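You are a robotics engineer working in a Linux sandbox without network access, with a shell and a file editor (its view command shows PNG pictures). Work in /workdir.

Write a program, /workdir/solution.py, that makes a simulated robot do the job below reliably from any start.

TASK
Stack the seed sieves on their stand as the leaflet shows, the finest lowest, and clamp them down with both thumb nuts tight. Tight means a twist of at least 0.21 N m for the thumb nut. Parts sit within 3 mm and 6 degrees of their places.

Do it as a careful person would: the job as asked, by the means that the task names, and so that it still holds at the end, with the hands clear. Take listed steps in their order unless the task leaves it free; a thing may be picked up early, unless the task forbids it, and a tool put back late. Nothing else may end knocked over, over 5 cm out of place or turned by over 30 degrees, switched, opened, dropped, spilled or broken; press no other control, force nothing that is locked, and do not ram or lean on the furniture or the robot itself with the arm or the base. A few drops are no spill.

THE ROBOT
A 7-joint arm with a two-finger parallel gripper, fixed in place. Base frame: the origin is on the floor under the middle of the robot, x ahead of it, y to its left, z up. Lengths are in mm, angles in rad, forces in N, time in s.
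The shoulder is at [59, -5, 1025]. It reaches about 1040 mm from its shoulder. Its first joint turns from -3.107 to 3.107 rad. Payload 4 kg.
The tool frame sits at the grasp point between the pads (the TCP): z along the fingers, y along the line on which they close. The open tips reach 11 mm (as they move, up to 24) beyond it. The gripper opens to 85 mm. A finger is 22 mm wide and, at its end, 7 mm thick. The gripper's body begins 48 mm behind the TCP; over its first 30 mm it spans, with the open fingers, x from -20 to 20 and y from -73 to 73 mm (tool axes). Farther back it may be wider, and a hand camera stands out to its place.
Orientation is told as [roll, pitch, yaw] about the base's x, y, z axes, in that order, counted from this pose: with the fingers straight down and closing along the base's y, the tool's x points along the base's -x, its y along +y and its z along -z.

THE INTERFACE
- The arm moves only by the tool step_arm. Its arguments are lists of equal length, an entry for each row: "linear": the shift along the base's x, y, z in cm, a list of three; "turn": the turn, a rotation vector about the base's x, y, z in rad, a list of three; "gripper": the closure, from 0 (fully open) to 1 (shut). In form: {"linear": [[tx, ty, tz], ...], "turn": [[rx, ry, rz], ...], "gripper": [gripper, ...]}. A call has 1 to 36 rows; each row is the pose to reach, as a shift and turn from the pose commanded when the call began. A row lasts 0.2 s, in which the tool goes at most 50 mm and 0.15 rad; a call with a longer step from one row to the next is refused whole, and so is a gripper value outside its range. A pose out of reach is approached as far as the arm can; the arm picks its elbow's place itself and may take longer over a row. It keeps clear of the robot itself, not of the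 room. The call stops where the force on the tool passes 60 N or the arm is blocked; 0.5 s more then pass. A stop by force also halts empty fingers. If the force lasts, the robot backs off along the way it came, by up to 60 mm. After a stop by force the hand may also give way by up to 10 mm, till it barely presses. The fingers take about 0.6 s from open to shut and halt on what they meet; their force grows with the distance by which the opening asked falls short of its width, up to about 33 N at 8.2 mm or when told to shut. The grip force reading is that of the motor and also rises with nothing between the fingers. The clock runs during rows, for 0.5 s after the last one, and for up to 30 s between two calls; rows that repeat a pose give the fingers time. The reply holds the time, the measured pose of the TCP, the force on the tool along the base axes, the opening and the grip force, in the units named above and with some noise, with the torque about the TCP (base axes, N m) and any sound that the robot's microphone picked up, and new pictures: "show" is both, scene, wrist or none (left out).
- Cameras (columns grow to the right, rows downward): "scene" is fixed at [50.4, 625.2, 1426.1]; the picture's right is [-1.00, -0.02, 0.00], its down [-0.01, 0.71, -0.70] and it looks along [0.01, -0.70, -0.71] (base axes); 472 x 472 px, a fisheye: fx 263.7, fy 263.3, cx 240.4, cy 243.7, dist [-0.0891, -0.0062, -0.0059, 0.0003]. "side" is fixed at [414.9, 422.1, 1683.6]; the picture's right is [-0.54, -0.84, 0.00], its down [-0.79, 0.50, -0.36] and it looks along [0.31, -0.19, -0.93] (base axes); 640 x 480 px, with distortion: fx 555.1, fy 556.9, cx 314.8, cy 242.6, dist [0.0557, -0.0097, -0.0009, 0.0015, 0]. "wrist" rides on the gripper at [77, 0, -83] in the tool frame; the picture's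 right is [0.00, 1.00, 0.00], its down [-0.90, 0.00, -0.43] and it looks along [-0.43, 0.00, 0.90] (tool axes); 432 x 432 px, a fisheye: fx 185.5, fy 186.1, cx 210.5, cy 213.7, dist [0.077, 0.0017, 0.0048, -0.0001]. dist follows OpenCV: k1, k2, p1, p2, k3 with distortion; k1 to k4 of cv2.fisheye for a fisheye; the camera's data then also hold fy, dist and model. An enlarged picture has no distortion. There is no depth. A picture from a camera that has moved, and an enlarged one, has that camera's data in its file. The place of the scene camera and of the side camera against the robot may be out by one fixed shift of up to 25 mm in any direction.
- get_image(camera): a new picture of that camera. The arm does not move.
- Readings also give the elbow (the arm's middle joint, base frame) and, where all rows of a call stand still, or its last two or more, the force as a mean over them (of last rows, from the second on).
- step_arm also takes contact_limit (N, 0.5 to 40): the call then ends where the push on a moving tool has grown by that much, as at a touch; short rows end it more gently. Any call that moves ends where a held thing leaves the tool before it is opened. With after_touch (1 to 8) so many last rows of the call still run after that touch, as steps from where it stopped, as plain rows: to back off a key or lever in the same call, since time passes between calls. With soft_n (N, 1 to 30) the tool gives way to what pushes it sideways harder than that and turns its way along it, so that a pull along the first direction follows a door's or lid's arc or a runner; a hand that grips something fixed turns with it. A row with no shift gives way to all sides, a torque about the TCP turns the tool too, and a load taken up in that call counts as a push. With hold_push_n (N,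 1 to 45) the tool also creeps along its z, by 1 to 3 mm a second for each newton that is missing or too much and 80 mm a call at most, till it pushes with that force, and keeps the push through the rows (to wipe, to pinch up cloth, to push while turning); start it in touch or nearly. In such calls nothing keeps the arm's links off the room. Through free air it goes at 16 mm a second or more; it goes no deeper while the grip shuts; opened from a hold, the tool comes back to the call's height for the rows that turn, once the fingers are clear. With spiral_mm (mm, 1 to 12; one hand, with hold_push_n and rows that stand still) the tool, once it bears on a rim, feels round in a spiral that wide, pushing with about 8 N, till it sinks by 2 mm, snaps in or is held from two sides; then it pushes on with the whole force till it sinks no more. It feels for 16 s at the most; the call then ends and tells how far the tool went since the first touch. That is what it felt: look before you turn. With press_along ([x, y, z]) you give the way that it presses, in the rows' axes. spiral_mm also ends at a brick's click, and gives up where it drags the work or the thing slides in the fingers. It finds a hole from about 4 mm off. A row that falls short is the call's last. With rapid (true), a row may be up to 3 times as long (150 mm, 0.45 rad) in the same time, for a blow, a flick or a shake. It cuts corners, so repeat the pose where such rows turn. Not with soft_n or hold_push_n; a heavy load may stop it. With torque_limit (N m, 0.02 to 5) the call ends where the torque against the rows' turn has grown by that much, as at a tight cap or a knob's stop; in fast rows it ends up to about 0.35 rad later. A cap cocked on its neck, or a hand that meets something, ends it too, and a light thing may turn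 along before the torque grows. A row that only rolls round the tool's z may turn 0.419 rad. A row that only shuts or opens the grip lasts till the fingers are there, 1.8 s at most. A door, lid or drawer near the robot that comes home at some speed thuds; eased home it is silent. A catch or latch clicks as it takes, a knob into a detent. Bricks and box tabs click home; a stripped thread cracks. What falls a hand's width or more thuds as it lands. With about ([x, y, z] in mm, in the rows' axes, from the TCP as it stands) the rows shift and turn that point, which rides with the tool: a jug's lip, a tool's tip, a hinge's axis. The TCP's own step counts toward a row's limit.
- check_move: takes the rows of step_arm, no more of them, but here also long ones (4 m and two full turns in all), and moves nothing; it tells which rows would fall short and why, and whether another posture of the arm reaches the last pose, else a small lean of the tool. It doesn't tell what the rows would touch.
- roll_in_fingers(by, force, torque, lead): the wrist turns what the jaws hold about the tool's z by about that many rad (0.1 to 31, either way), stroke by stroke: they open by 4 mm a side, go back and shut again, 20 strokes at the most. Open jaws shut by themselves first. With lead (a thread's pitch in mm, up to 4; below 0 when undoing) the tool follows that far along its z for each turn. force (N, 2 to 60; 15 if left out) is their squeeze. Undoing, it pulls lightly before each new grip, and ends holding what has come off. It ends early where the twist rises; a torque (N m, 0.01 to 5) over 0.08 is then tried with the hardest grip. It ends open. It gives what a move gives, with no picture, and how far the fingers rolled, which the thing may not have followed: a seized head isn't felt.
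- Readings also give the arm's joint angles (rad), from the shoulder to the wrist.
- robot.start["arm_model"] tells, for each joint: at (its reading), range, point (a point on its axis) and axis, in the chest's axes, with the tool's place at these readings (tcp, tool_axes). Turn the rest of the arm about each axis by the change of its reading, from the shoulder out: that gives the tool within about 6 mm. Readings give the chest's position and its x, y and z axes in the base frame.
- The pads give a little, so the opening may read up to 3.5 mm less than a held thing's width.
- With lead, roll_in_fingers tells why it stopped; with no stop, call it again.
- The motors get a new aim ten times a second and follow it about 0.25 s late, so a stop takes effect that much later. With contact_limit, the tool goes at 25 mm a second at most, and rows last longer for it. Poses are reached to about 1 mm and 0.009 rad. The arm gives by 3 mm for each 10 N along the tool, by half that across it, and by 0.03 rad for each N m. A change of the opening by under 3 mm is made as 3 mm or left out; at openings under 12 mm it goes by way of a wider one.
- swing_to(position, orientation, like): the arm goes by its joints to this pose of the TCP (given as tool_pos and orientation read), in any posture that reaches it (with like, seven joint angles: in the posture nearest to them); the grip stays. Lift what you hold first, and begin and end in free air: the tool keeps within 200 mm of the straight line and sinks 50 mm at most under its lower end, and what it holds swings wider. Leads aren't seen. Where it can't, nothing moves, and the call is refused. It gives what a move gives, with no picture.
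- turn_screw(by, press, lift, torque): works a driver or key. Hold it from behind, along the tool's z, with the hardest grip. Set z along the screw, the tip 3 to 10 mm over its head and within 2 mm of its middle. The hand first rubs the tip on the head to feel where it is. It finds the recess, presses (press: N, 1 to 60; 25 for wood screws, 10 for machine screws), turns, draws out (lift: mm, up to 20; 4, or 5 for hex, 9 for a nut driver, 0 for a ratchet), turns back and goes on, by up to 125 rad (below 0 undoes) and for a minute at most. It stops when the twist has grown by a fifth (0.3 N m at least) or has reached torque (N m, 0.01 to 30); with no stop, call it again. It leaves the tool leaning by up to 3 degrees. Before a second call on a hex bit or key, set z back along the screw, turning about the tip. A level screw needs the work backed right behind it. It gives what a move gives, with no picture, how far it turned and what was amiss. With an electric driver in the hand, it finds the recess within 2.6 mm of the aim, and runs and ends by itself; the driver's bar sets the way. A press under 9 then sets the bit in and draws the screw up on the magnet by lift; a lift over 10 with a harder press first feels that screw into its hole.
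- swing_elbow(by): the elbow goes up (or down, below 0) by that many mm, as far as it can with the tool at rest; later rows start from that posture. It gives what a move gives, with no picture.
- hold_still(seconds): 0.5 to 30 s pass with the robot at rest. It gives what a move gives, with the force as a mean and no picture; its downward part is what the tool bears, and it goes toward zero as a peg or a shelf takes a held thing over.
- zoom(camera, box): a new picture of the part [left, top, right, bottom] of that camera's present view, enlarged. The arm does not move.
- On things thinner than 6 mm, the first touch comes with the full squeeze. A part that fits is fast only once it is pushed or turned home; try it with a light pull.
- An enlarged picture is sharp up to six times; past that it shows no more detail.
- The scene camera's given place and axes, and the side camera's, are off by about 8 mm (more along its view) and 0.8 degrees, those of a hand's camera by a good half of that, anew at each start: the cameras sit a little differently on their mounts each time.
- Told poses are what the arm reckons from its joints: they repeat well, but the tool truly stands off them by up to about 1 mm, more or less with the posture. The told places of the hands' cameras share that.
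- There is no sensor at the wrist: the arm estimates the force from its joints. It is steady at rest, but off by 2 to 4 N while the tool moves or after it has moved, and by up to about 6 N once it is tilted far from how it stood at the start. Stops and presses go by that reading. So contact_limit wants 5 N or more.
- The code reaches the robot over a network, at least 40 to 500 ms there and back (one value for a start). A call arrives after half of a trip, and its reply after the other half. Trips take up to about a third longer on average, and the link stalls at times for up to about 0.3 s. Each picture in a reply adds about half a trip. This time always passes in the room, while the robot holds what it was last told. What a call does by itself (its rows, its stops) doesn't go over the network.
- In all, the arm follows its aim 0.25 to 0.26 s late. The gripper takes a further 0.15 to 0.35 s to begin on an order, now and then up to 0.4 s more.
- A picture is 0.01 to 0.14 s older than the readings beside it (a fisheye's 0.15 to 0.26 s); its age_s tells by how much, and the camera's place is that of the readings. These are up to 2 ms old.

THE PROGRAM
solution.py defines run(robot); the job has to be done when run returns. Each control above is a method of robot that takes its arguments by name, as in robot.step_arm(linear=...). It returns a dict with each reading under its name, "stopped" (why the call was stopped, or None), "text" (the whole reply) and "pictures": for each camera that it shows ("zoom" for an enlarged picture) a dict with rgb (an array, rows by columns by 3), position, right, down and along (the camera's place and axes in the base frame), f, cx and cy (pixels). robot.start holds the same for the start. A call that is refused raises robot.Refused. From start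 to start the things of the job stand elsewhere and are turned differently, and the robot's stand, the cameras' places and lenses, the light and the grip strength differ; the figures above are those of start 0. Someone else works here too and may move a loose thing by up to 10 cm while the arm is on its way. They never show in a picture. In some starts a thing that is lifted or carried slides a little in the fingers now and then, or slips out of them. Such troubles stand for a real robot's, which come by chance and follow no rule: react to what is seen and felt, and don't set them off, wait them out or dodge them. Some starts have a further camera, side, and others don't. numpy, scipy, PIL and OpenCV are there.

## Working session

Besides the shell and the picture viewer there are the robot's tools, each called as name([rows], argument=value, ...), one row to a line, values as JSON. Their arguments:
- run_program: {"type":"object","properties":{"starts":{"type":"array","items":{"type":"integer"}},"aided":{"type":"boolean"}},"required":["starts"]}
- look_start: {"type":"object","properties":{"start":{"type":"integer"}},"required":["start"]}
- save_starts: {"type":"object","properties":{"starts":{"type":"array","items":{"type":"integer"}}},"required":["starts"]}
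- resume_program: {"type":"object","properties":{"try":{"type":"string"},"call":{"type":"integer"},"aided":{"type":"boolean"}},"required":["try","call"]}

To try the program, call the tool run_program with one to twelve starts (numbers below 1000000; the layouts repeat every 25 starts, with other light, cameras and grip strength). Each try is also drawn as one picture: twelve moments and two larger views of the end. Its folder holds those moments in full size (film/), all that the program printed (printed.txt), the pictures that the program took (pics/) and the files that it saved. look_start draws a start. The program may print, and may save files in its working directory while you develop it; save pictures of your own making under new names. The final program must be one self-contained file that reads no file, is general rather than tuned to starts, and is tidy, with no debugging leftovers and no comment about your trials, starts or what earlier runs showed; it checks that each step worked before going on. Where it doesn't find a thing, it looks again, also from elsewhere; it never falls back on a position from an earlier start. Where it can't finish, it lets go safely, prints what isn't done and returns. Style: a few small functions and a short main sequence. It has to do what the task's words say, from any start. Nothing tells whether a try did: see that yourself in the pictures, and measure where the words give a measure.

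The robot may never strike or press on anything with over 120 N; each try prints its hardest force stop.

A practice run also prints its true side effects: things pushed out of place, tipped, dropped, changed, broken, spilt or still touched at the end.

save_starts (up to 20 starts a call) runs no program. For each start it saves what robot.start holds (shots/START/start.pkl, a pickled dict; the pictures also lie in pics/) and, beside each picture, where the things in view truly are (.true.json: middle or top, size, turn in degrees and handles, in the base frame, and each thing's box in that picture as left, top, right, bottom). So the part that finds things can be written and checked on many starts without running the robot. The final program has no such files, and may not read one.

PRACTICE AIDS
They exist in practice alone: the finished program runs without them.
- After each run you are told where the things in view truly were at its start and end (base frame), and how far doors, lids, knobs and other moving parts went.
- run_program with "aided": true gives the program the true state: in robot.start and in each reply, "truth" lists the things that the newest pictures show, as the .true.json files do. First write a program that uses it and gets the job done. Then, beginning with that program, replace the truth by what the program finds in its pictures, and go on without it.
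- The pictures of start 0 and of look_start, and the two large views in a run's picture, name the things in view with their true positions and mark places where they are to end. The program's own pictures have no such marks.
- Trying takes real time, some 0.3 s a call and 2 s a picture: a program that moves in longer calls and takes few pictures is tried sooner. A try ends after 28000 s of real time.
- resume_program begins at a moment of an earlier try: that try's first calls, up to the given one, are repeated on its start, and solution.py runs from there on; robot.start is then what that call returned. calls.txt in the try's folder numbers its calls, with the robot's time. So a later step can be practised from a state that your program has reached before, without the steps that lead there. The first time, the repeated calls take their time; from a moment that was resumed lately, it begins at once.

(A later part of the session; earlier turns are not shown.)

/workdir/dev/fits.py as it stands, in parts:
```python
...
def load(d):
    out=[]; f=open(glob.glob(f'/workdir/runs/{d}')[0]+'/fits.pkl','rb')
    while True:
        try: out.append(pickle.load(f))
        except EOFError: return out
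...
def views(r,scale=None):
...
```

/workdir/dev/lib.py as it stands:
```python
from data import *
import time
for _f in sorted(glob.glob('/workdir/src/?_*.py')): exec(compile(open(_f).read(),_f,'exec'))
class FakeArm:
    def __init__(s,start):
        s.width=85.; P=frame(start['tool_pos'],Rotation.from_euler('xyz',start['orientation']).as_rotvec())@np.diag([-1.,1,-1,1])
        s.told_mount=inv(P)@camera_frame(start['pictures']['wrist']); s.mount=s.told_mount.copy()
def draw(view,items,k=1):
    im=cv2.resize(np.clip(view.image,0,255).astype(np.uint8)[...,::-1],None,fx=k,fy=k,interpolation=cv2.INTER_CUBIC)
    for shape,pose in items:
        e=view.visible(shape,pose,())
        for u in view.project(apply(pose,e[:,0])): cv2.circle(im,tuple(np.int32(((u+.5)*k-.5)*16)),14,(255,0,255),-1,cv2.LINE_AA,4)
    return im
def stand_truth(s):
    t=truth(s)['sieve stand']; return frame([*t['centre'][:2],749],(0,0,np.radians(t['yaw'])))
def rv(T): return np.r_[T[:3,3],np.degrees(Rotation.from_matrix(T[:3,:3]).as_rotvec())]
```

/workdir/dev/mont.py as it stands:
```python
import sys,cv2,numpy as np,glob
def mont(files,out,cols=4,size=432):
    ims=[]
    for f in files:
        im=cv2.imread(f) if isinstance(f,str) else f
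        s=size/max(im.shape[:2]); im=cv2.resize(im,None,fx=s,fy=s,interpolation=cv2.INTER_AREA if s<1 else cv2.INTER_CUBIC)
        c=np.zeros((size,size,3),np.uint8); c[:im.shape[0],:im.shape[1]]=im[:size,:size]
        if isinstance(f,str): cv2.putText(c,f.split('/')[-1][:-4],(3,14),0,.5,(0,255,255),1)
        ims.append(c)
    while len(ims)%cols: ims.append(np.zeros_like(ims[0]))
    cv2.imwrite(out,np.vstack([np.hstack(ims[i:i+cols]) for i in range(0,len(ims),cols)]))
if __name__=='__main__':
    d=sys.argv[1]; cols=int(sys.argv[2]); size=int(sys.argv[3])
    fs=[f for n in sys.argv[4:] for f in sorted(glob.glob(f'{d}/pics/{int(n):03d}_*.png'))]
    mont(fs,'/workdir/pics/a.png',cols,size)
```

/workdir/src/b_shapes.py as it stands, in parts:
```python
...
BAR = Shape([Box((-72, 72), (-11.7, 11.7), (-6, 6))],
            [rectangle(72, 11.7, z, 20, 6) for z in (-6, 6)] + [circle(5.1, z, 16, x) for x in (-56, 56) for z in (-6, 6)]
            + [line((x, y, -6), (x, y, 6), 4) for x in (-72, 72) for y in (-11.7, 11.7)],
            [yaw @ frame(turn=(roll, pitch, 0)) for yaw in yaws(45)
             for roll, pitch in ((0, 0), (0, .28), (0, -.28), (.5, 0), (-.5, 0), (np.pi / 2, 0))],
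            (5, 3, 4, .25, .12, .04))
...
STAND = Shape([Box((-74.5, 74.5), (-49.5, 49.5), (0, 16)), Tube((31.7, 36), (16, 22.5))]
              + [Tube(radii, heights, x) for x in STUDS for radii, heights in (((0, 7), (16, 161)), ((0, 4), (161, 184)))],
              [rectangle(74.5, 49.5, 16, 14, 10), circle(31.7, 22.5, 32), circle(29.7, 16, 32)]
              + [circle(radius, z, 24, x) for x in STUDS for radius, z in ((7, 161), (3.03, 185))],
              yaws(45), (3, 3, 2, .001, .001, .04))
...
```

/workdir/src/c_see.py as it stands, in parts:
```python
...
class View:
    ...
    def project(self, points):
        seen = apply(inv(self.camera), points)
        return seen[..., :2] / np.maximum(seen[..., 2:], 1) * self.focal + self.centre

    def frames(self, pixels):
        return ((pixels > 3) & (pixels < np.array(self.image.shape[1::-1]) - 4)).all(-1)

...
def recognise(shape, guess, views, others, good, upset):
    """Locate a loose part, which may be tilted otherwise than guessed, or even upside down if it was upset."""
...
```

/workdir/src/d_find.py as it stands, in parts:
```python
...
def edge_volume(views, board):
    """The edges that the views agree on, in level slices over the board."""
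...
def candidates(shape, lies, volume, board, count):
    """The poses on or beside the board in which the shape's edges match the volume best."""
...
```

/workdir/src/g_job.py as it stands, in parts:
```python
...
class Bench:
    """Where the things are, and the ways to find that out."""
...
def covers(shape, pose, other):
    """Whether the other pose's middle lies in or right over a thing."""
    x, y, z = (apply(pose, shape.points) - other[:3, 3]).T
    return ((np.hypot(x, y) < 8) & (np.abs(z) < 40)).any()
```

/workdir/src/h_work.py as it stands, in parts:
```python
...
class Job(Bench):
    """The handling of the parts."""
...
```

```bash
cd /workdir && cat src/e_*.py src/f_*.py src/g_*.py
```

```text
# ---------------------------------------------------------------- the arm

UPPER_ARM, FOREARM, WRIST = 421, 314, 309.5
FULL_OPENING = 85


class Arm:
    """The arm with its gripper and camera."""

    def __init__(self, robot):
        start = robot.start
        self.robot, self.opening, self.lens = robot, FULL_OPENING, start['pictures']['wrist']
        self.shoulder = start['chest position'] + np.multiply(start['arm_model']['point'][0], [1, 1, 0]) @ start['chest axes']
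        self.read(start)
        self.mount = self.told_mount = inv(self.pose) @ camera_frame(self.lens)

    def read(self, reply):
        turn = Rotation.from_euler('xyz', reply['orientation']).as_rotvec()
        self.pose = frame(reply['tool_pos'], turn) @ frame(turn=(0, np.pi, 0))
        self.width, self.joints = reply['grip_width'], reply['joint angles']

    def do(self, control, **arguments):
        """Call one of the robot's controls; gives the reason if it was stopped."""
        try:
            reply = control(**arguments)
        except self.robot.Refused as why:
            raise Trouble(why)
        self.read(reply)
        return reply['stopped']

    def bearing(self, pose):
        x, y, _ = pose[:3, 3] - self.shoulder
        return np.arctan2(y, x)

    def twist(self, tool):
        """About how far the last joint is from its middle at this pose."""
        return abs(wrap(heading(tool) - self.bearing(tool)))

    def reaches(self, tool, spare=2):
        """Whether the arm, elbow up, is long enough for the pose and its wrist bends far enough."""
        x, y, z = apply(tool, [0, 0, -WRIST]) - self.shoulder
        out, span = np.hypot(x, y), norm([x, y, z]) + spare
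        if span >= UPPER_ARM + FOREARM:
            return False
        droop = np.arccos(min(1, (FOREARM ** 2 + span ** 2 - UPPER_ARM ** 2) / (2 * FOREARM * span)))
        forearm = np.array([x, y, out * np.tan(np.arctan2(z, out) - droop)])
        return forearm @ tool[:3, 2] > np.cos(2) * norm(forearm)

    def near(self, tool, spare=3):
        """The pose, drawn towards the shoulder until it is within reach."""
        inward = frame([-np.cos(self.bearing(tool)), -np.sin(self.bearing(tool)), 0])
        for _ in range(400):
            if self.reaches(tool, spare):
                break
            tool = inward @ tool
        return tool

    def follow(self, goal, rows=1, **options):
        """Go straight to a pose, the wrist turning the way that keeps it in range; gives the reason if it was stopped."""
        (yaw, lean), (end_yaw, end_lean) = yaw_and_lean(self.pose), yaw_and_lean(goal)
        start, shift, turn = self.pose[:3, 3], goal[:3, 3] - self.pose[:3, 3], wrap(end_yaw - yaw)
        roll = self.joints[6] + turn - wrap(self.bearing(goal) - self.bearing(self.pose))
        turn += wrap(roll) - roll
        rows = int(max(rows, 1 + norm(shift) / 40, 1 + (abs(turn) + norm(end_lean - lean)) / .13))
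        path = [tool_frame(start + t * shift, yaw + t * turn, lean + t * (end_lean - lean)) for t in np.linspace(0, 1, rows + 1)]
        for poses in np.array_split(path[1:] + [goal], 1 + rows // 22):
            turns = Rotation.from_matrix(poses[:, :3, :3] @ self.pose[:3, :3].T).as_rotvec()
            stopped = self.do(self.robot.step_arm, linear=((poses - self.pose)[:, :3, 3] / 10).tolist(), turn=turns.tolist(),
                              gripper=[1 - self.opening / FULL_OPENING] * len(poses), **options)
            if stopped:
                return stopped

    def move(self, goal, **options):
        for _ in range(2):
            stopped = self.follow(goal, **options)
            if stopped:
                raise Trouble(stopped)
            if distance(self.pose, goal) < 5:
                return
        raise Trouble('the arm fell short')

    def descend(self, goal):
        """Move slowly, and stop at a touch."""
        self.move(goal, contact_limit=10)

    def settle(self, goal):
        for _ in range(4):
            if distance(self.pose, goal) > .3:
                self.move(goal)

    def grip(self, opening):
        self.opening = min(opening, FULL_OPENING)
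        self.do(self.robot.step_arm, linear=[[0, 0, 0]] * 2, turn=[[0, 0, 0]] * 2, gripper=[1 - self.opening / FULL_OPENING] * 2)

    def holds(self):
        return self.opening == 0 and self.width > 8

    def face(self, bearing):
        """Swing up high to a bearing, into the plain posture with the elbow up."""
        self.move(self.near(raised(self.pose, max(0, self.shoulder[2] + 100 - self.pose[2, 3]))))
        position = self.shoulder + [450 * np.cos(bearing), 450 * np.sin(bearing), 100]
        self.do(self.robot.swing_to, position=position.tolist(), orientation=[0, 0, float(wrap(bearing - np.pi))],
                like=[float(wrap(bearing)), .3, 0, 1.4, 0, 1.4, 0])

    def untwist(self):
        """Go back to the plain posture if the elbow has strayed or the wrist has flipped."""
        if abs(self.joints[2]) > .5 or self.joints[5] < 0:
            self.face(self.bearing(self.pose))

    def aim(self, eye, lean):
        """Bring the camera to a point, with the fingers leant away from the robot."""
        bearing = self.bearing(frame(eye))
        tool = tool_frame(eye, bearing, (lean * np.sin(bearing), -lean * np.cos(bearing), 0))
        self.move(self.near(tool @ frame(-self.mount[:3, 3])))

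    def picture(self):
        return self.robot.get_image(camera='wrist')['pictures']['wrist']

    def look(self, pose, radius, carried=()):
        """An enlarged view of what lies within a radius of a pose, past the (shape, pose in the tool) that it carries."""
        seen = apply(inv(self.pose @ self.mount), pose[:3, 3])
        half, last = max(20, np.arctan(radius / norm(seen)) * self.lens['f']), len(self.lens['rgb']) - 1
        middle = fisheye_pixels(self.lens, seen).clip(0, last)
        box = np.r_[middle - half, middle + half].clip(0, last).astype(int).tolist()
        return View(self.robot.zoom(camera='wrist', box=box)['pictures']['zoom'], self, carried)


# ---------------------------------------------------------------- the parts

SPARE = 12  # how much wider than a part the fingers open
Hold = namedtuple('Hold', 'cost tool square width')  # only a square hold lets the part be put in its place


def spins(count):
    return [frame(turn=(0, 0, 2 * np.pi * i / count)) for i in range(count)]


def holds(width, height, offsets=(0,), sides=(0,), rises=(0, 2), pitches=np.linspace(-.6, .6, 13), rolls=(0,), tip=0):
    """Ways to grip a part across its y, at this height over its middle, when it is tipped so far about its x."""
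    choices = np.array(list(product(offsets, sides, rises, pitches, rolls)), float)
    offset, side, rise, pitch, roll = choices.T[..., None]
    x, y, z = np.eye(3)
    tools = (frame(turn=tip * x) @ frame(offset * x + side * y + height * z, pitch * y) @ frame(turn=(np.pi + roll) * x)
             @ frame((6 + width / 2 * np.abs(np.sin(roll)) - rise - fingertip(width)) * z))
    steep = np.maximum(np.abs(pitch.ravel()) - .61, 0)
    square = (roll.ravel() == 0) & (steep == 0) & (tip == 0)
    costs = np.abs(choices) @ [.04, .5, .6, 10, 15] + 20 * steep + 6 * ~square
    return [Hold(*hold, width) for hold in zip(costs, tools, square)]


def righting_holds(width, height):
    """Ways to grip a round part that lies on its side or its head."""
    pitches = np.linspace(.75, np.pi, 40)
    return holds(width, height, rises=(0, 4, 8), pitches=np.r_[-pitches, pitches])


class Kind:
    """How a part is handled: it sinks by `entry` into its seat, then stands `proud` of its place; it fits in any of `turns`."""

    def __init__(self, shape, holds, entry, proud=0, turns=spins(36)):
        self.shape, self.holds, self.entry, self.proud, self.turns = shape, holds, entry, proud, np.array(turns)

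    def askew(self, pose):
        """How far such a part is from being the right way up."""
        return np.arccos((pose @ self.turns)[:, 2, 2].max().clip(-1, 1))


PANS = Kind(PAN, holds(58, 8) + righting_holds(58, .5), 7)
SIEVES = Kind(SIEVE, holds(58, 8) + righting_holds(58, 3), 6)
LIDS = Kind(LID, holds(26, 6.5), 6)
BARS = Kind(BAR, holds(24, 3, range(-45, 46, 15))
            + holds(24, 3, range(-60, 61, 20), (-4, 0, 4), (0, 2, 4, 6), (-.2, 0, .2), np.linspace(-.82, .82, 42))
            + holds(12, 9, range(-40, 41, 20), (0,), (0,), (-.2, 0, .2), np.linspace(-.3, .3, 13), tip=np.pi / 2),
            24, turns=[frame()] + [frame(turn=np.pi * axis) for axis in np.eye(3)])
NUTS = Kind(NUT, holds(27.5, 1.6) + righting_holds(27.5, 2), 4.5, proud=7.5)


class Part:
    """A loose part, and its place in the stand's frame."""

    def __init__(self, name, kind, colour, height, x=0):
        self.name, self.kind, self.shape, self.colour = name, kind, kind.shape, colour
        self.place, self.pose, self.tried = frame((x, 0, height)), None, []
        self.handled = self.tight = self.done = False


def leaflet():
    """The parts in the order in which they go on, the finest sieve lowest."""
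    sieves = [Part(f'{colour} sieve', SIEVES, colour, 55 + 24 * i) for i, colour in enumerate(('blue', 'green', 'yellow', 'red'))]
    nuts = [Part(f'{which} thumb nut', NUTS, 'yellow', 181, x) for which, x in zip(('first', 'second'), STUDS)]
    return [Part('catch pan', PANS, 'grey', 31), *sieves, Part('lid', LIDS, None, 148), Part('clamp bar', BARS, None, 167), *nuts]


# ---------------------------------------------------------------- the bench

FOUND = .45  # the share of a thing's edges that must show
CRUISE = 205  # what is carried stays this high over the board
STAND_MARKS = np.array([(STUDS[0], 0, 185), (STUDS[1], 0, 185), (0, 0, 20)])


class Bench:
    """Where the things are, and the ways to find that out."""

    def __init__(self, arm):
        self.arm, self.parts, self.random = arm, leaflet(), np.random.default_rng(0)
        self.board = self.stand = self.load = self.held = None
        self.upset = set()  # the shapes of parts that may have fallen over

    def loose(self):
        return [part for part in self.parts if not part.done and part is not self.load]

    def things(self, but=None):
        """The shapes and poses of the stand and the parts, as far as they are known."""
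        parts = [part for part in self.parts if part is not but and part is not self.load and part.pose is not None]
        things = [(part.shape, self.stand @ part.place if part.done else part.pose) for part in parts]
        return things if but is STAND else things + [(STAND, self.stand)]

    def look(self, pose, radius):
        return self.arm.look(pose, radius, [(self.load.shape, self.held)] if self.load else [])

    def target(self, part):
        """Where a part is let go."""
        return raised(self.stand @ part.place, part.kind.proud)

    def way_up(self, tool):
        """Two poses: as far straight over this one as the arm reaches, and where the fingers and their load clear everything."""
        points = np.r_[[[0, 0, 25]], apply(self.held, self.load.shape.points)] if self.load else [[0, 0, 25]]
        climb = self.board[2, 3] + CRUISE - apply(tool, points)[:, 2].min()
        poses = [raised(tool, height) for height in np.linspace(climb, 0, 20)]
        return next((pose for pose in poses if self.arm.reaches(pose)), tool), self.arm.near(poses[0])

    def rise(self):
        for pose in self.way_up(self.arm.pose):
            if pose[2, 3] > self.arm.pose[2, 3] + 3:
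                self.arm.move(pose)

    def travel(self, tool):
        self.rise()
        self.arm.move(self.way_up(tool)[1])

    def find_board(self):
        """Look round until two pictures agree on the board."""
        arm = self.arm
        for bearing in arm.bearing(match_board(arm.lens)[0]) + np.array([0, .7, -.7, 1.4, -1.4, 2.1, -2.1]):
            arm.face(bearing)
            finds = []
            for side in (-70, 70):
                arm.aim(apply(frame(arm.shoulder, (0, 0, bearing)), [570, side, 230]), .35)
                finds.append(match_board(arm.picture()))
            (other, score), (self.board, _) = sorted(finds, key=lambda find: find[1])
            if score > .3 and distance(other, self.board) < 50:
                return
        raise Trouble('the board is not in sight')

    def overview(self):
        """Views of the whole board from four points, which differ a little each time."""
        views = []
        for x, y in (-120, -100), (120, -100), (120, 40), (-120, 40):
            self.arm.aim(apply(self.board, [x, y, 400] + self.random.uniform(-25, 25, 3)), .15)
            views += [self.look(self.board @ frame(tile), 142) for tile in product((-195, 0, 195), (-100, 100), [0])]
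        return views

    def scan(self, views):
        self.board = level(locate(BOARD, self.board, views, BOARD.doubt)[0])
        return edge_volume(views, self.board)

    def find_stand(self, views, volume):
        guesses = candidates(STAND, STAND.lies, volume, self.board, 3) + [self.stand] * (self.stand is not None)
        stand, fit = max((locate(STAND, guess, views, STAND.doubt) for guess in guesses), key=lambda found: found[1])
        if fit < .35:
            raise Trouble('the stand is not in sight')
        reverse = self.stand is not None and stand[:, 0] @ self.stand[:, 0] < 0
        self.stand = level(stand) @ frame(turn=(0, 0, np.pi * reverse))

    def taken(self, pose):
        """Whether another thing is known to be right there."""
        return any(distance(pose, other) < 12 for _, other in self.things())

    def find_parts(self, shape, views, volume, last):
        """Give each loose part of this shape the best fit of its colour, looking first where it was or belongs."""
        fits, upset = {part: .45 for part in self.loose() if part.shape is shape}, shape in self.upset
        places = [pose for part in fits for pose in [last[part]] + [self.target(part)] * part.handled if pose is not None]
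        finds = [pose for lies in [shape.lies] + [OVERTURNED] * upset for pose in candidates(shape, lies, volume, self.board, 16)]
        for rank, guess in enumerate(places + finds, -len(places)):
            close, others = [view for view in views if view.frames(view.project(guess[:3, 3]))], self.things()
            if min(fits.values(), default=1) > .72 or not close or rank >= 0 and any(covers(*other, guess) for other in others):
                continue
            pose, fit = recognise(shape, guess, close, others, .65, upset)
            name = colour(shape, pose, close, others)
            part = min((part for part in fits if part.colour == name), key=fits.get, default=None)
            if part and fit > fits[part] and not self.taken(pose):
                part.pose, fits[part] = pose if fit > .6 else guess, fit

    def stand_views(self):
        return [self.look(self.stand @ frame(mark), radius) for mark, radius in zip(STAND_MARKS, (30, 30, 105))]

    def calibrate(self):
        """Find the camera's true place on the hand, from views of the stand in five poses."""
        arm, bearing, groups = self.arm, self.arm.bearing(self.stand), []
        turns = sorted(wrap(heading(self.stand) - bearing + np.pi / 4 * np.arange(1, 8, 2)), key=abs)[:3]
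        tools = [tool_frame(apply(self.stand, [0, 0, 240]), bearing + turn) for turn in sorted(turns)]
        tools += [tool_frame(apply(self.stand, [0, 0, 150]), bearing + turns[0], (lean * np.cos(bearing), lean * np.sin(bearing), 0))
                  @ frame((0, 0, -130)) for lean in (-.45, .45)]
        for tool in tools:
            arm.move(arm.near(tool))
            groups.append(self.stand_views())

        def poses(x):
            return arm.told_mount @ frame(x[:3], x[3:6]), self.stand @ frame(x[6:9], (0, 0, x[9]))

        def misses(x):
            mount, stand = poses(x)
            return np.r_[np.ravel([apply(views[0].tool @ mount @ pose, STAND_MARKS) - apply(stand, STAND_MARKS)
                                   for views, pose in zip(groups, seen)]), x[:3] / 20, x[3:6] / .05]

        for spread in (6, 1):
            seen = [inv(views[0].camera) @ locate(STAND, self.stand, views, spread * np.array([1, 1, 1, .004, .004, .007]))[0]
                    for views in groups]
            fit = least_squares(misses, np.zeros(10), loss='soft_l1', f_scale=.5, x_scale='jac')
            arm.mount, self.stand = poses(fit.x)
        if np.percentile(np.abs(fit.fun), 75) > 1:
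            arm.mount = arm.told_mount
            raise Trouble('the views of the stand do not agree')

    def survey(self):
        """Find the stand and all loose parts anew; the first time, the camera is calibrated too."""
        views = self.overview()
        volume = self.scan(views)
        self.find_stand(views, volume)
        if self.arm.mount is self.arm.told_mount:
            self.calibrate()
            volume = self.scan(views)
        self.board[2, 3] = self.stand[2, 3]
        last = {part: part.pose for part in self.loose()}
        for part in last:
            part.pose = None
        for shape in LID, SIEVE, PAN, BAR, NUT:
            self.find_parts(shape, views, volume, last)
        for part, pose in last.items():  # what was not seen may be hidden, so the hand keeps clear of where it was
            if part.pose is None and pose is not None and not self.taken(pose):
                part.pose = pose

    def check_stand(self):
        stand, fit = locate(STAND, self.stand, self.stand_views(), (2, 2, .1, .001, .001, .02), self.things(STAND))
        if fit < .4:
            raise Trouble('the stand is not where it was')
        self.stand = level(stand)

    def inspect(self, part):
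        """Measure a part's pose from three sides."""
        if part.pose is None:
            raise Trouble('it is not in sight')
        self.arm.untwist()
        views, over = [], frame(part.pose[:3, 3], (0, 0, self.arm.bearing(part.pose)))
        back = min(200, (self.board[2, 3] + CRUISE + 80 - part.pose[2, 3]))
        for tool in tool_frame((-back, 0, 0), 0, (0, -.3, 0)), tool_frame((0, 0, 0), -1), tool_frame((0, 0, 0), 1):
            self.travel(over @ tool)
            views.append(self.look(part.pose, max(80, part.shape.size + 20)))
        part.pose, fit = recognise(part.shape, part.pose, views, self.things(part), .78, part.shape in self.upset)
        if fit < FOUND or colour(part.shape, part.pose, views, self.things(part)) != part.colour:
            raise Trouble('it is not where it was')

    def seated(self, part, proud=0):
        """Whether the part was last seen in its place, or at most so much over it."""
        x, y, z = (part.pose - self.stand @ part.place)[:3, 3]
        return norm([x, y, z - np.clip(z, 0, proud)]) < 2.8 and part.kind.askew(part.pose) < .1

    def inspect_load(self):
        """Measure how the part sits in the fingers."""
        if not self.arm.holds():
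            raise Trouble('it is not in the fingers')
        shape, pose = self.load.shape, self.arm.pose @ self.held
        view = self.arm.look(pose, shape.size + 15)
        guesses = [raised(pose, -slide) for slide in (0, 5, 10)]
        pose, fit = best_fit(shape, guesses, [view], (3, .5, 3, .02, .1, .01), self.things(self.load), .75)
        if fit < FOUND:
            raise Trouble('it sits badly in the fingers')
        self.held = inv(view.tool) @ pose


def covers(shape, pose, other):
    """Whether the other pose's middle lies in or right over a thing."""
    x, y, z = (apply(pose, shape.points) - other[:3, 3]).T
    return ((np.hypot(x, y) < 8) & (np.abs(z) < 40)).any()
```

```bash
cd /workdir && cat src/h_*.py; cat dev/debug.py; cat build.sh; cat dev/fits.py
```

```text
# ---------------------------------------------------------------- the work

TRIES = 10
STEEPEST = .7  # how far the hand may lean
LEEWAY = 42  # how far the stand may be drawn from where it stood
TIGHT = (.22, .33)  # N m: the twist that counts as tight, and a last pull beyond it


def crowding(tool, solids, clouds):
    """A cost that grows steeply as the hand's solids come near any of these clouds of points."""
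    clouds = [apply(inv(tool), cloud) for cloud in clouds if len(cloud)]
    return sum((4 / max(.1, 1.5 + min(solid.gap(cloud) for solid in solids))) ** 2 for cloud in clouds)


def around(clouds, pose, radius, flare=0):
    """The clouds' points inside an upright cone over a pose."""
    return [cloud[norm(cloud[:, :2] - pose[:2, 3], axis=1) < radius + flare * (cloud[:, 2] - pose[2, 3])] for cloud in clouds]


class Job(Bench):
    """The handling of the parts."""

    leeway = LEEWAY

    def squeeze(self, tool, width, clouds, bound):
        """How crowded the hand is at a pose and on its way down to it; it stops counting at a bound."""
        solids = hand_solids(width + SPARE) + hand_solids(width)[:4]
        clouds, (bend, top), worst = around(clouds, tool, 100, 1.5), self.way_up(tool), 0
        for pose in [*np.linspace(tool, bend, 2 + int(distance(tool, bend) / 25)), *np.linspace(bend, top, 5)[1:-1]]:
            if worst < bound:
                worst = max(worst, crowding(pose, solids, clouds))
        return worst

    def choose(self, options, part, width, limit):
        """The cheapest of these (cost, tool pose, ...) that is in reach and has room on its way down, or None."""
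        arm, tips = self.arm, hand_solids(width + SPARE)[:4] + hand_solids(width)[:4]
        options = [(cost + 2 * tilt(tool) + 6 * abs(tool[2, 1]) + .3 * arm.twist(tool), tool, *rest) for cost, tool, *rest in options
                   if tool[2, 2] < -np.cos(STEEPEST) and arm.twist(tool) < 2.3 and arm.reaches(tool)]
        clouds = [apply(pose, shape.points) for shape, pose in self.things(part) + [(BOARD, self.board), (AROUND_BOARD, self.board)]]
        best, choice, nearby = np.inf, None, {}
        for cost, tool, *rest in sorted(options, key=lambda option: option[0]):
            cell, bound = tuple(np.round(tool[:3, 3], -1)), min(limit, best - cost)
            if bound > 0 and cell not in nearby:
                nearby[cell] = around(clouds, frame(cell), width / 2 + 40)
            if bound > 0 and crowding(tool, tips, nearby[cell]) < bound:
                squeeze = self.squeeze(tool, width, clouds, bound)
                if squeeze < bound:
                    best, choice = cost + squeeze, (tool, *rest)
        return choice

    def approach(self, tool, short):
        """Go over a pose and come down to so many mm above it."""
        self.travel(tool)
        bend, top = self.way_up(tool)
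        if distance(bend, top) > 10 and distance(bend, tool) > short:
            self.arm.descend(bend)
        self.arm.descend(self.arm.near(raised(tool, short)))

    def plan_pick(self, part):
        """The best way to take the part, shunning those that have failed."""
        for width in sorted({hold.width for hold in part.kind.holds}, reverse=True):
            options = [(part.pose @ turn @ hold.tool, hold) for turn, hold in product(part.kind.turns, part.kind.holds) if hold.width == width]
            options = [(hold.cost + 6 * sum(alike(tool, tried) for tried in part.tried), tool, hold) for tool, hold in options]
            choice = self.choose(options, part, width, 20)
            if choice:
                return choice

    def pick(self, part):
        """Lift a part; tells whether the hold is square."""
        arm, choice = self.arm, self.plan_pick(part)
        if not choice:
            raise Trouble('the hand cannot get at it')
        tool, hold = choice
        part.tried.append(tool)
        arm.grip(hold.width + SPARE)
        self.approach(tool, 40)
        pose, fit = locate(part.shape, part.pose, [self.look(part.pose, part.shape.size + 15)], (1, 1, 1, .03, .03, .01), self.things(part))
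        if fit < .4 or norm((pose - part.pose)[:2, 3]) > 4:
            raise Trouble('it is not where it was')
        arm.follow(raised(tool, 0 if hold.square else -4), rows=20, contact_limit=6)
        if arm.pose[2, 3] > tool[2, 3] + 4:
            raise Trouble('something is in the way')
        self.held = inv(hold.tool) if hold.square else inv(arm.pose) @ part.pose
        arm.grip(0)
        if abs(arm.width - hold.width) > 5:
            arm.grip(hold.width + SPARE)
            raise Trouble('the fingers did not take it')
        self.load, part.handled, part.tried = part, True, []
        self.rise()
        return hold.square

    def release(self):
        """Open the fingers and draw them back."""
        arm, part = self.arm, self.load
        part.pose, self.load = arm.pose @ self.held, None
        arm.grip(arm.width + SPARE)
        arm.follow(arm.near(arm.pose @ frame((0, 0, -15))))
        self.rise()

    def spots(self, part):
        """The points of the board that are clearest of everything and easy to reach, with their costs."""
        points = np.concatenate([apply(pose, shape.points) for shape, pose in self.things(part) + [(BOARD, self.board)]])
        points, size = points[points[:, 2] > self.board[2, 3] + 3], part.shape.size
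        spots = apply(self.board, list(product(np.linspace(size - 255, 255 - size, 15), np.linspace(size - 140, 60, 7), [0])))
        rooms = [norm(points[:, :2] - spot[:2], axis=1).min() - size for spot in spots]
        spots = [(100 / room + norm(spot - self.arm.pose[:3, 3]) / 300, spot) for room, spot in zip(rooms, spots)
                 if room > 4 and self.arm.reaches(tool_frame(spot + [0, 0, 100], 0), 30)]
        return sorted(spots, key=lambda spot: spot[0])[:8]

    def plan_park(self, part):
        options, spots = [], self.spots(part)
        leans = [(0, pitch, 0) for pitch in np.linspace(-.68, .68, 15)] + [(roll, 0, 0) for roll in (-.66, -.3, .3, .66)]
        for spin, lean in product(spins(12), leans):
            tool = spin @ tool_frame((0, 0, 0), 0, lean)
            pose = tool @ self.held
            foot = [*pose[:2, 3], part.shape.bottom(pose) - 2]
            options += [(cost + 20 * part.kind.askew(pose), frame(spot - foot) @ tool) for cost, spot in spots]
        return self.choose(options, part, self.arm.width, 5)

    def park(self, part):
        """Set the part down, to be taken afresh: as upright as can be on the board, else where it came from."""
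        tool, = self.plan_park(part) or [part.pose @ inv(self.held)]
        self.approach(tool, 12)
        self.arm.follow(raised(tool, -10), rows=20, contact_limit=6)
        self.release()
        if part.kind.askew(part.pose) < 1.1:
            part.pose = part.shape.resting(level(part.pose), self.board[2, 3])

    def seat(self, part, spin):
        """Lower the part into its seat; where it stands on an edge, try a little to the side."""
        arm, clear = self.arm, part.kind.entry + 3
        self.check_stand()
        arm.descend(raised(self.target(part) @ spin @ inv(self.held), clear + 5))
        self.inspect_load()
        for nudge in (0, 0, 0), (1.2, 0, 0), (-1.2, 0, 0), (0, 1.2, 0), (0, -1.2, 0), (2.4, 0, 0), (-2.4, 0, 0):
            goal = self.target(part) @ spin @ frame(nudge)
            tool = goal @ inv(self.held)
            arm.settle(raised(tool, clear))
            arm.follow(raised(tool, -2), rows=20, contact_limit=6)
            self.inspect_load()
            if (arm.pose @ self.held - goal)[2, 3] < .4 * part.kind.entry:
                return self.release()
            arm.move(raised(arm.pose, clear))
        raise Trouble('it does not go into its seat')

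    def plan_seat(self, part):
        options = [(0, self.target(part) @ turn @ inv(self.held), turn) for turn in part.kind.turns]
        return self.choose(options, part, self.arm.width, 1.6)

    def put(self, part):
        """Put the part in its place if the hold allows it, else down on the board."""
        self.inspect_load()
        choice = self.plan_seat(part)
        if not choice:
            return self.park(part)
        self.travel(choice[0])
        self.seat(part, choice[1])

    def tighten(self, nut):
        """Screw a nut down until the twist rises."""
        arm, height = self.arm, (nut.pose - self.stand @ nut.place)[2, 3] + 19
        arm.grip(nut.kind.holds[0].width + 14)
        self.travel(tool_frame(nut.pose[:3, 3], arm.bearing(nut.pose)))
        self.check_stand()
        tool = tool_frame(apply(self.stand @ nut.place, [0, 0, height]), arm.bearing(nut.pose))
        arm.descend(tool)
        arm.settle(tool)
        for _ in range(6):
            stopped = arm.do(arm.robot.roll_in_fingers, by=20, force=15, torque=TIGHT[0], lead=1.25)
            if stopped:
                break
        if 'twist' not in str(stopped):
            raise Trouble(stopped or 'it does not come tight')
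        arm.do(arm.robot.roll_in_fingers, by=1, force=60, torque=TIGHT[1], lead=1.25)
        nut.pose, nut.tight = self.stand @ nut.place, True

    def draw_stand_near(self):
        """Where the upright hand would not reach a stud, draw the stand a little closer by that post."""
        arm = self.arm
        for post in (self.stand @ frame((x, 0, 0), (0, 0, np.pi * (x < 0))) for x in STUDS):
            top = tool_frame(apply(post, [0, 0, 215]), 0)
            if arm.reaches(top) or self.leeway < 1:
                continue
            pull = arm.near(top, 15)[:3, 3] - top[:3, 3]
            pull *= min(1, self.leeway / norm(pull))
            tools = [post @ frame((0, 0, 130), (0, -lean, 0)) @ tool_frame((0, 0, 18), 0) for lean in np.arange(0, .6, .02)]
            tool = next((tool for tool in tools if arm.reaches(tool, 8)), tools[-1])
            arm.grip(34)
            self.travel(tool)
            arm.descend(tool)
            arm.grip(0)
            self.leeway -= norm(pull)
            arm.follow(frame(pull) @ tool, rows=20)
            arm.grip(34)
            self.stand = frame((arm.pose - tool)[:3, 3] * [1, 1, 0]) @ self.stand
            self.rise()
            self.check_stand()

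    def get_clear(self):
        """Feel whether the load is still there, rise, and set the hand upright."""
        self.arm.grip(self.arm.opening)
        if not self.arm.holds():
            self.load = None
            self.arm.grip(max(self.arm.opening, 40))
        with suppress(Trouble):
            self.rise()
        self.arm.move(self.way_up(tool_frame(self.arm.pose[:3, 3], heading(self.arm.pose)))[1])

    def recover(self):
        """Find everything again, and put down what is still in the fingers."""
        self.get_clear()
        self.survey()
        if self.load:
            self.park(self.load)

    def advance(self, part):
        """Look where a part is, and do the next thing that it needs."""
        self.inspect(part)
        if not part.tight and not self.seated(part, part.kind.proud):
            if part.kind is BARS and not part.handled:
                self.draw_stand_near()
            if self.pick(part):
                self.put(part)
            else:
                self.park(part)
        else:
            if part.kind is NUTS:
                self.tighten(part)
                self.inspect(part)
            part.done = self.seated(part)

    def fit(self, part):
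        """Bring a part to its place, starting afresh after any trouble."""
        lost = part.pose is None
        for _ in range(TRIES):
            try:
                if lost:
                    self.recover()
                lost = False
                self.advance(part)
            except Trouble as why:
                print(f'{part.name}: {why}')
                lost = True
                if part.handled:
                    self.upset.add(part.shape)
            if part.done:
                return
        raise Trouble(f'the {part.name} did not get to its place')

    def withdraw(self):
        """Set down what is still in the fingers, and take the hand well clear."""
        with suppress(Trouble):
            self.get_clear()
            if self.load:
                self.park(self.load)
        with suppress(Trouble):
            if self.load:
                self.arm.follow(raised(self.arm.pose, -CRUISE), contact_limit=6)
                self.release()
            self.arm.face(self.arm.bearing(self.arm.pose))


def run(robot):
    job = Job(Arm(robot))
    try:
        job.find_board()
        for part in job.parts:
            job.fit(part)
        print('The sieves are stacked and both thumb nuts are tight.')
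    except Trouble as why:
        print(f'Stopped: {why}. Not done:', ', '.join(part.name for part in job.parts if not part.done))
    finally:
        job.withdraw()


# ---- development log
import pickle as _pk, time as _time, traceback as _tb
np.set_printoptions(suppress=True, precision=1, linewidth=200)
_ALL = open('all.txt', 'w'); _LOG = open('log.txt', 'w'); _REC = open('fits.pkl', 'wb'); _S = dict(n=0, pic=0, clock=0, truth=[], last={}, label='', k=0)
_NAMES = {id(globals()[n]): n for n in 'PAN SIEVE LID NUT BAR STAND BOARD'.split()}
def _log(*a): print(f"[{_S['n']:3d} {_S['clock']:5.0f}]", *a, file=_LOG, flush=True)
def _rv(T): return np.r_[T[:3, 3], np.degrees(Rotation.from_matrix(T[:3, :3]).as_rotvec())]
class _Robot:
    def __init__(s, r): s._r = r; s.start = r.start; s.Refused = r.Refused
    def __getattr__(s, name):
        def call(**kw):
            r = getattr(s._r, name)(**kw); _S['n'] += 1; _S['clock'] = r.get('clock', _S['clock'])
            print(_S['n'], _S['clock'], _S['label'], name, len(kw.get('linear', [])), np.multiply(kw['linear'][-1], 10) if 'linear' in kw else '', *[r.get(k) for k in ('tool_pos', 'orientation', 'ft_force', 'torque', 'grip_width', 'joint angles', 'stopped')], file=_ALL, flush=True)
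            if r.get('truth'): _S['truth'] = r['truth']
            if 'tool_pos' in r: _S['last'] = r
            if r.get('stopped') or r.get('heard') or name == 'roll_in_fingers':
                _log('   ', name, (r.get('stopped') or '')[:70], r.get('heard', ''), r.get('fingers rolled', ''), r.get('tool_pos'), 'F', r.get('ft_force'), 'w', r.get('grip_width'))
            return r
        return call
def _err(pose):
    T = [t for t in _S['truth'] if 'tilt' in t and 'centre' in t and t['name'] not in ('sieve stand', 'sieve board')]
    if not T: return ''
    t = min(T, key=lambda t: norm(pose[:3, 3] - t['centre']))
    return f"err {pose[:3, 3] - t['centre']} true tilt {t['tilt']} {t['name']}"
def _fit(f):
    def g(shape, guess, views, *a):
        _S['k'] += 1
        try: pose, q = f(shape, guess, views, *a)
        finally: _S['k'] -= 1
        if _S['k'] == 0 and _S['label'] not in ('survey', 'calibrate'):
            _S['pic'] += 1
            if isinstance(guess, list): guess = guess[0]
            _log(f"  fit#{_S['pic']}", _S['label'], _NAMES[id(shape)], f'q {q:.2f} moved', _rv(inv(guess) @ pose), f'tilt {np.degrees(tilt(pose)):.1f}', '' if shape is STAND else _err(pose))
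            others = a[0] if f.__name__ == 'recognise' else a[1]
            _pk.dump(dict(i=_S['pic'], label=_S['label'], shape=_NAMES[id(shape)], guess=guess, pose=pose, q=q, mount=views[0].arm.mount, truth=_S['truth'],
                          spread=None if f.__name__ == 'recognise' else a[0], others=[(_NAMES[id(s)], p) for s, p in others],
                          views=[(v.jpg, v.tool, v.focal, v.centre, v.width, v.carried) for v in views]), _REC); _REC.flush()
        return pose, q
    return g
locate = _fit(locate); recognise = _fit(recognise); best_fit = _fit(best_fit)
_vi = View.__init__
def _vinit(s, picture, arm, carried):
    _vi(s, picture, arm, carried); s.width = arm.width; s.carried = [(_NAMES[id(a)], b) for a, b in carried]
    s.jpg = cv2.imencode('.jpg', picture['rgb'], [1, 97, cv2.IMWRITE_JPEG_SAMPLING_FACTOR, cv2.IMWRITE_JPEG_SAMPLING_FACTOR_444])[1]
View.__init__ = _vinit
def _hook(name):
    f = getattr(Job, name)
    def g(self, *a):
        old, _S['label'] = _S['label'], name; t = _time.process_time()
        if name in ('advance', 'park', 'tighten', 'recover'): _log(name.upper(), *[p.name for p in a], 'j', np.round(_S['last'].get('joint angles', []), 1))
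        try: r = f(self, *a)
        except Trouble as e:
            if not getattr(e, 'told', 0): e.told = 1; _log('!!! TROUBLE in', name, e)
            raise
        finally: _S['label'] = old
        if name == 'calibrate': _log('mount', _rv(inv(self.arm.told_mount) @ self.arm.mount), 'stand', _rv(self.stand))
        if name == 'survey':
            _log(f'survey {_time.process_time() - t:.0f}s', [(p.name[:5], None if p.pose is None else p.pose[:3, 3].round().tolist()) for p in self.loose()])
        if name == 'plan_pick' and r: _log('  hold', _rv(r[1].tool @ frame(turn=(np.pi, 0, 0))), 'flat', r[1].square, r[1].width, 'tool', r[0][:3, 3], np.degrees(tilt(r[0])).round(1), f'{_time.process_time() - t:.0f}s')
        if name == 'plan_park' and r: _log('  park', r[0][:3, 3], 'tool tilt', np.degrees(tilt(r[0])).round(), 'part tilt', np.degrees(tilt(r[0] @ self.held)).round())
        if name == 'pick': _log('  width', self.arm.width, 'force', _S['last'].get('grasp_force'))
        if name == 'inspect': _log('  off place', (inv(self.stand @ a[0].place) @ a[0].pose)[:3, 3])
        if name == 'inspect_load': _log('  over target', (inv(self.target(self.load)) @ self.arm.pose @ self.held)[:3, 3], 'F', _S['last'].get('ft_force'))
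        return r
    setattr(Job, name, g)
for _n in 'advance park tighten recover calibrate survey plan_pick plan_park pick inspect inspect_load check_stand seat draw_stand_near find_board put'.split(): _hook(_n)
_ov = Job.overview
def _overview(s):
    views = _ov(s); _S['pic'] += 1; _log(f"  overview#{_S['pic']}")
    _pk.dump(dict(i=_S['pic'], label='overview', board=s.board, stand=s.stand, load=s.load and s.load.name, held=s.held, mount=s.arm.mount, truth=_S['truth'],
                  parts=[(p.pose, p.handled, p.done) for p in s.parts], views=[(v.jpg, v.tool, v.focal, v.centre, v.width, v.carried) for v in views]), _REC); _REC.flush()
    return views
Job.overview = _overview
_sc = Job.scan
def _scan(s, views):
    r = _sc(s, views); _pk.dump(dict(i=-_S['pic'], label='scan', board=s.board, stand=s.stand, mount=s.arm.mount), _REC); return r
Job.scan = _scan
_move = Arm.move
def _mv(s, goal, **k):
    try: _move(s, goal, **k)
    except Trouble as e:
        if 'short' in str(e): _log('SHORT', goal[:3, 3], s.pose[:3, 3], np.degrees(tilt(goal)).round(), _S['last']['joint angles'], _S['last']['text'][:300].replace('\n', ' '))
        raise
Arm.move = _mv
_run = run
def run(robot):
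    try: _run(_Robot(robot))
    except Exception: _log(_tb.format_exc()); raise
    _log('END cpu', round(_time.process_time()))
#!/bin/sh
cd /workdir
if [ "$1" = final ]; then cat src/?_*.py > solution.py; else cat src/?_*.py dev/debug.py > solution.py; fi
python -m py_compile solution.py && wc -l solution.py
from lib import *
import pickle,sys
from mont import mont
def load(d):
    out=[]; f=open(glob.glob(f'/workdir/runs/{d}')[0]+'/fits.pkl','rb')
    while True:
        try: out.append(pickle.load(f))
        except EOFError: return out
class A: pass
def views(r,scale=None):
    vs=[]
    for jpg,tool,focal,centre,width,*carried in r['views']:
        a=A(); a.mount=r['mount']; a.width=width
        v=View.__new__(View); v.arm=a; v.blockers=[(hand_solids(width)[:-1],tool)]+[(globals()[n].solids,tool@h) for n,h in (carried or [[]])[0]]; v.tool=tool; v.focal=focal; v.centre=centre
        raw=cv2.imdecode(jpg,1)
        if scale and v.scale(r['pose'][:3,3])>scale:
            k=int(len(raw)*scale/v.scale(r['pose'][:3,3]))/len(raw); raw=cv2.resize(raw,None,fx=k,fy=k,interpolation=cv2.INTER_AREA); v.focal*=k; v.centre=(centre+.5)*k-.5
        v.image=cv2.GaussianBlur(raw.astype(np.float32),(0,0),.7); v.field=edge_field(v.image); vs.append(v)
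    return vs
def others(r): return [(globals()[n],p) for n,p in r['others']]
if __name__=='__main__':
    ims=[]
    for a in sys.argv[3:]:
        d,ii=a.split(':'); R={r['i']:r for r in load('*'+d)}
        for i in ii.split(','):
            r=R[int(i)]
            for v in views(r):
                im=draw(v,[(globals()[r['shape']],r['pose'])]); cv2.putText(im,f"{d[-3:]}#{i} q{r['q']:.2f}",(3,18),0,.6,(0,255,255),2); ims.append(im)
    mont(ims,'/workdir/pics/a.png',int(sys.argv[1]),int(sys.argv[2]))
```

```bash
cd /workdir && export OMP_NUM_THREADS=1 OPENBLAS_NUM_THREADS=1; cat dev/lib.py | head -40; cat dev/p1.py; ls runs/024_start223 runs/024_start220; grep -n "survey\|TROUBLE\|overview" runs/024_start223/log.txt | head -12 | cut -c1-260; nproc
```

```text
from data import *
import time
for _f in sorted(glob.glob('/workdir/src/?_*.py')): exec(compile(open(_f).read(),_f,'exec'))
class FakeArm:
    def __init__(s,start):
        s.width=85.; P=frame(start['tool_pos'],Rotation.from_euler('xyz',start['orientation']).as_rotvec())@np.diag([-1.,1,-1,1])
        s.told_mount=inv(P)@camera_frame(start['pictures']['wrist']); s.mount=s.told_mount.copy()
def draw(view,items,k=1):
    im=cv2.resize(np.clip(view.image,0,255).astype(np.uint8)[...,::-1],None,fx=k,fy=k,interpolation=cv2.INTER_CUBIC)
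    for shape,pose in items:
        e=view.visible(shape,pose,())
        for u in view.project(apply(pose,e[:,0])): cv2.circle(im,tuple(np.int32(((u+.5)*k-.5)*16)),14,(255,0,255),-1,cv2.LINE_AA,4)
    return im
def stand_truth(s):
    t=truth(s)['sieve stand']; return frame([*t['centre'][:2],749],(0,0,np.radians(t['yaw'])))
def rv(T): return np.r_[T[:3,3],np.degrees(Rotation.from_matrix(T[:3,:3]).as_rotvec())]
from lib import *
cal=pickle.load(open('/workdir/dev/cal.pkl','rb'))
class R:
    def __init__(s,start): s.start=start
NAMES={'lid':['sieve lid'],'first thumb nut':['thumb nut','nut2'],'second thumb nut':['thumb nut','nut2']}
def one(s):
    D=data(s); arm=Arm(R(D['start'])); arm.width=85; job=Job(arm); V=[View(p,arm,()) for p in D['survey']]; T=truth(s)
    t=time.time()
    job.board=match_board(D['fish'][0])[0]
    vol=job.scan(V); job.find_stand(V,vol); e0=rv(inv(stand_truth(s))@job.stand)
    arm.mount,job.stand=cal[s]; vol=job.scan(V); dz=job.board[2,3]-job.stand[2,3]; job.board[2,3]=job.stand[2,3]; t1=time.time()-t
    for sh in LID,SIEVE,PAN,BAR,NUT: job.find_parts(sh,V,vol,{p:None for p in job.parts})
    out=f'{s} t {t1:.0f} {time.time()-t:.0f} st {e0[:3].round(0)} {(e0[5]+90)%180-90:.1f} dz {dz:.1f} |'
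    for p in job.parts:
        if p.pose is None: out+=f' {p.name} MISSING'; continue
        d,n=min((norm(p.pose[:3,3]-T[n]['centre']),n) for n in NAMES.get(p.name,[p.name]))
        out+=f" {d:.1f}/{np.degrees(tilt(p.pose))-T[n]['tilt']%180:.0f}"
    print(out,flush=True)
    return s,(job.board,job.stand,[p.pose for p in job.parts])
if __name__=='__main__':
    from multiprocessing import Pool
    cv2.setNumThreads(1)
    S=[int(a) for a in sys.argv[1:]] or STARTS
    r=dict(Pool(2).map(one,S,1))
    if len(S)>20: pickle.dump(r,open('/workdir/dev/p1.pkl','wb'))
runs/024_start220:
all.txt
calls.txt
film
film.png
fits.pkl
log.txt
pics
printed.txt
solution.py

runs/024_start223:
all.txt
calls.txt
film
film.png
fits.pkl
log.txt
pics
printed.txt
solution.py
2:[ 37    29]   overview#1
4:[ 57    56] survey 120s [('catch', [526.0, 239.0, 765.0]), ('blue ', [647.0, -32.0, 765.0]), ('green', [544.0, 415.0, 763.0]), ('yello', [553.0, 56.0, 764.0]), ('red s', [683.0, 335.0, 764.0]), ('lid', [676.0, 65.0, 762.0]), ('clamp', [585.0, 188.0, 749.0]),
105:[277   478] !!! TROUBLE in pick the hand cannot get at it
107:[308   517]   overview#45
108:[308   517] survey 125s [('clamp', [588.0, 188.0, 747.0]), ('first', [485.0, 338.0, 757.0]), ('secon', [535.0, -11.0, 758.0])]
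112:[314   557] !!! TROUBLE in pick the hand cannot get at it
114:[345   601]   overview#47
115:[345   601] survey 17s [('clamp', [593.0, 191.0, 730.0]), ('first', [486.0, 338.0, 758.0]), ('secon', [535.0, -11.0, 758.0])]
119:[351   628] !!! TROUBLE in pick the hand cannot get at it
121:[382   672]   overview#49
122:[382   672] survey 18s [('clamp', [596.0, 192.0, 739.0]), ('first', [486.0, 338.0, 758.0]), ('secon', [535.0, -11.0, 758.0])]
126:[388   700] !!! TROUBLE in pick the hand cannot get at it
1
```

```bash
cd /workdir/dev && export OMP_NUM_THREADS=1 OPENBLAS_NUM_THREADS=1; cat > s1.py <<'E'
# replay a recorded survey: s1.py run overview_index [shapes]
from fits import *
from lib import rv
class Rb:
    pass
def setup(run,i):
    L=load(run); ov=[r for r in L if r['i']==i][0]; sc=[r for r in L if r['i']==-i][-1]
    ov=dict(ov,mount=sc['mount']); V=views(ov)
    job=Job.__new__(Job); Bench.__init__(job,V[0].arm); job.board=sc['board'].copy(); job.stand=sc['stand']
    for p,(pose,h,d) in zip(job.parts,ov['parts']): p.pose,p.handled,p.done=pose,h,d
    if ov['load']: job.load=[p for p in job.parts if p.name==ov['load']][0]; job.held=ov['held']
    vol=edge_volume(V,job.board); job.board[2,3]=job.stand[2,3]
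    return job,V,vol,{t['name']+str(k):t for k,t in enumerate(ov['truth'])}
if __name__=='__main__':
    job,V,vol,T=setup(sys.argv[1],int(sys.argv[2]))
    for n,t in T.items(): print(n,t.get('centre'),t.get('yaw'),t.get('tilt'))
    print('stand',rv(job.stand).round(),'board',rv(job.board).round())
    for g in candidates(BAR,BAR.lies,vol,job.board,16):
        close=[v for v in V if v.frames(v.project(g[:3,3]))]
        cov=covers(STAND,job.stand,g)
        p,q=recognise(BAR,g,close,[(STAND,job.stand)],.65,False) if not cov else (g,0)
        print(rv(g).round(),cov,rv(p).round(),round(q,2))
    mont([np.clip(v.image,0,255).astype(np.uint8)[...,::-1] for v in V],'/workdir/pics/a.png',6,300)
E
python s1.py 024_start223 1
```

```text
sieve stand0 [629.0, 190.0, 842.0] -90.0 0
catch pan1 [527.0, 239.0, 764.0] -15.0 0
blue sieve2 [648.0, -33.0, 764.0] 1.0 0
green sieve3 [545.0, 415.0, 764.0] -23.0 0
yellow sieve4 [554.0, 55.0, 764.0] -90.0 0
red sieve5 [684.0, 335.0, 764.0] -90.0 0
sieve lid6 [677.0, 65.0, 761.0] 85.0 0
clamp bar7 [762.0, 167.0, 764.0] 29.0 16
thumb nut8 [486.0, 337.0, 757.0] 122.0 0
thumb nut9 [536.0, -12.0, 757.0] 176.0 0
sieve board10 [639.0, 190.0, 750.0] -90.0 0
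sieve leaflet11 [999.0, 214.0, 873.0] -92.0 0
stand [629. 190. 750.   0.   0. -90.] board [638. 191. 750.   0.   0. -90.]
[761. 168. 771. -28.  -8.  33.] False [761. 168. 764.  -2.   8.  29.] 0.61
[684. 189. 762.  69. -69. -69.] True [684. 189. 762.  69. -69. -69.] 0
[491. 188. 762.  69. -69. -69.] False [496. 194. 744.   1.   1. -90.] 0.12
[864. -16. 754.  69. -69. -69.] False [863. -19. 756. -26.  46. -70.] 0.15
[587. 125. 762.  69. -69. -69.] True [587. 125. 762.  69. -69. -69.] 0
[569. 188. 754.  69. -69. -69.] False [585. 188. 749.  74. -78. -59.] 0.66
[444. 396. 754.  69. -69. -69.] False [441. 405. 737.  50. -50. -79.] 0.19
[858.  20. 762.  69. -69. -69.] False [861.  10. 759. -31.  50. -69.] 0.12
[444. 377. 754.  69. -69. -69.] False [430. 368. 743.  50. -51. -79.] 0.15
[432. 398. 754.  69. -69. -69.] False [431. 405. 743.  51. -50. -81.] 0.16
[491. 234. 762.  69. -69. -69.] False [487. 238. 768. -90.  90. -53.] 0.19
[851.  57. 772.  69. -69. -69.] False [864.  59. 770. -38.  40. -90.] 0.19
[869. 107. 772.  69. -69. -69.] False [887. 106. 764. -37.  36. -86.] 0.18
[869.  93. 772.  69. -69. -69.] False [888.  95. 761. -38.  39. -85.] 0.23
[869. 324. 772.  69. -69. -69.] False [878. 321. 775. -33.  43. -82.] 0.19
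[444. 449. 754.  69. -69. -69.] False [429. 461. 744.  45. -44. -83.] 0.21
```

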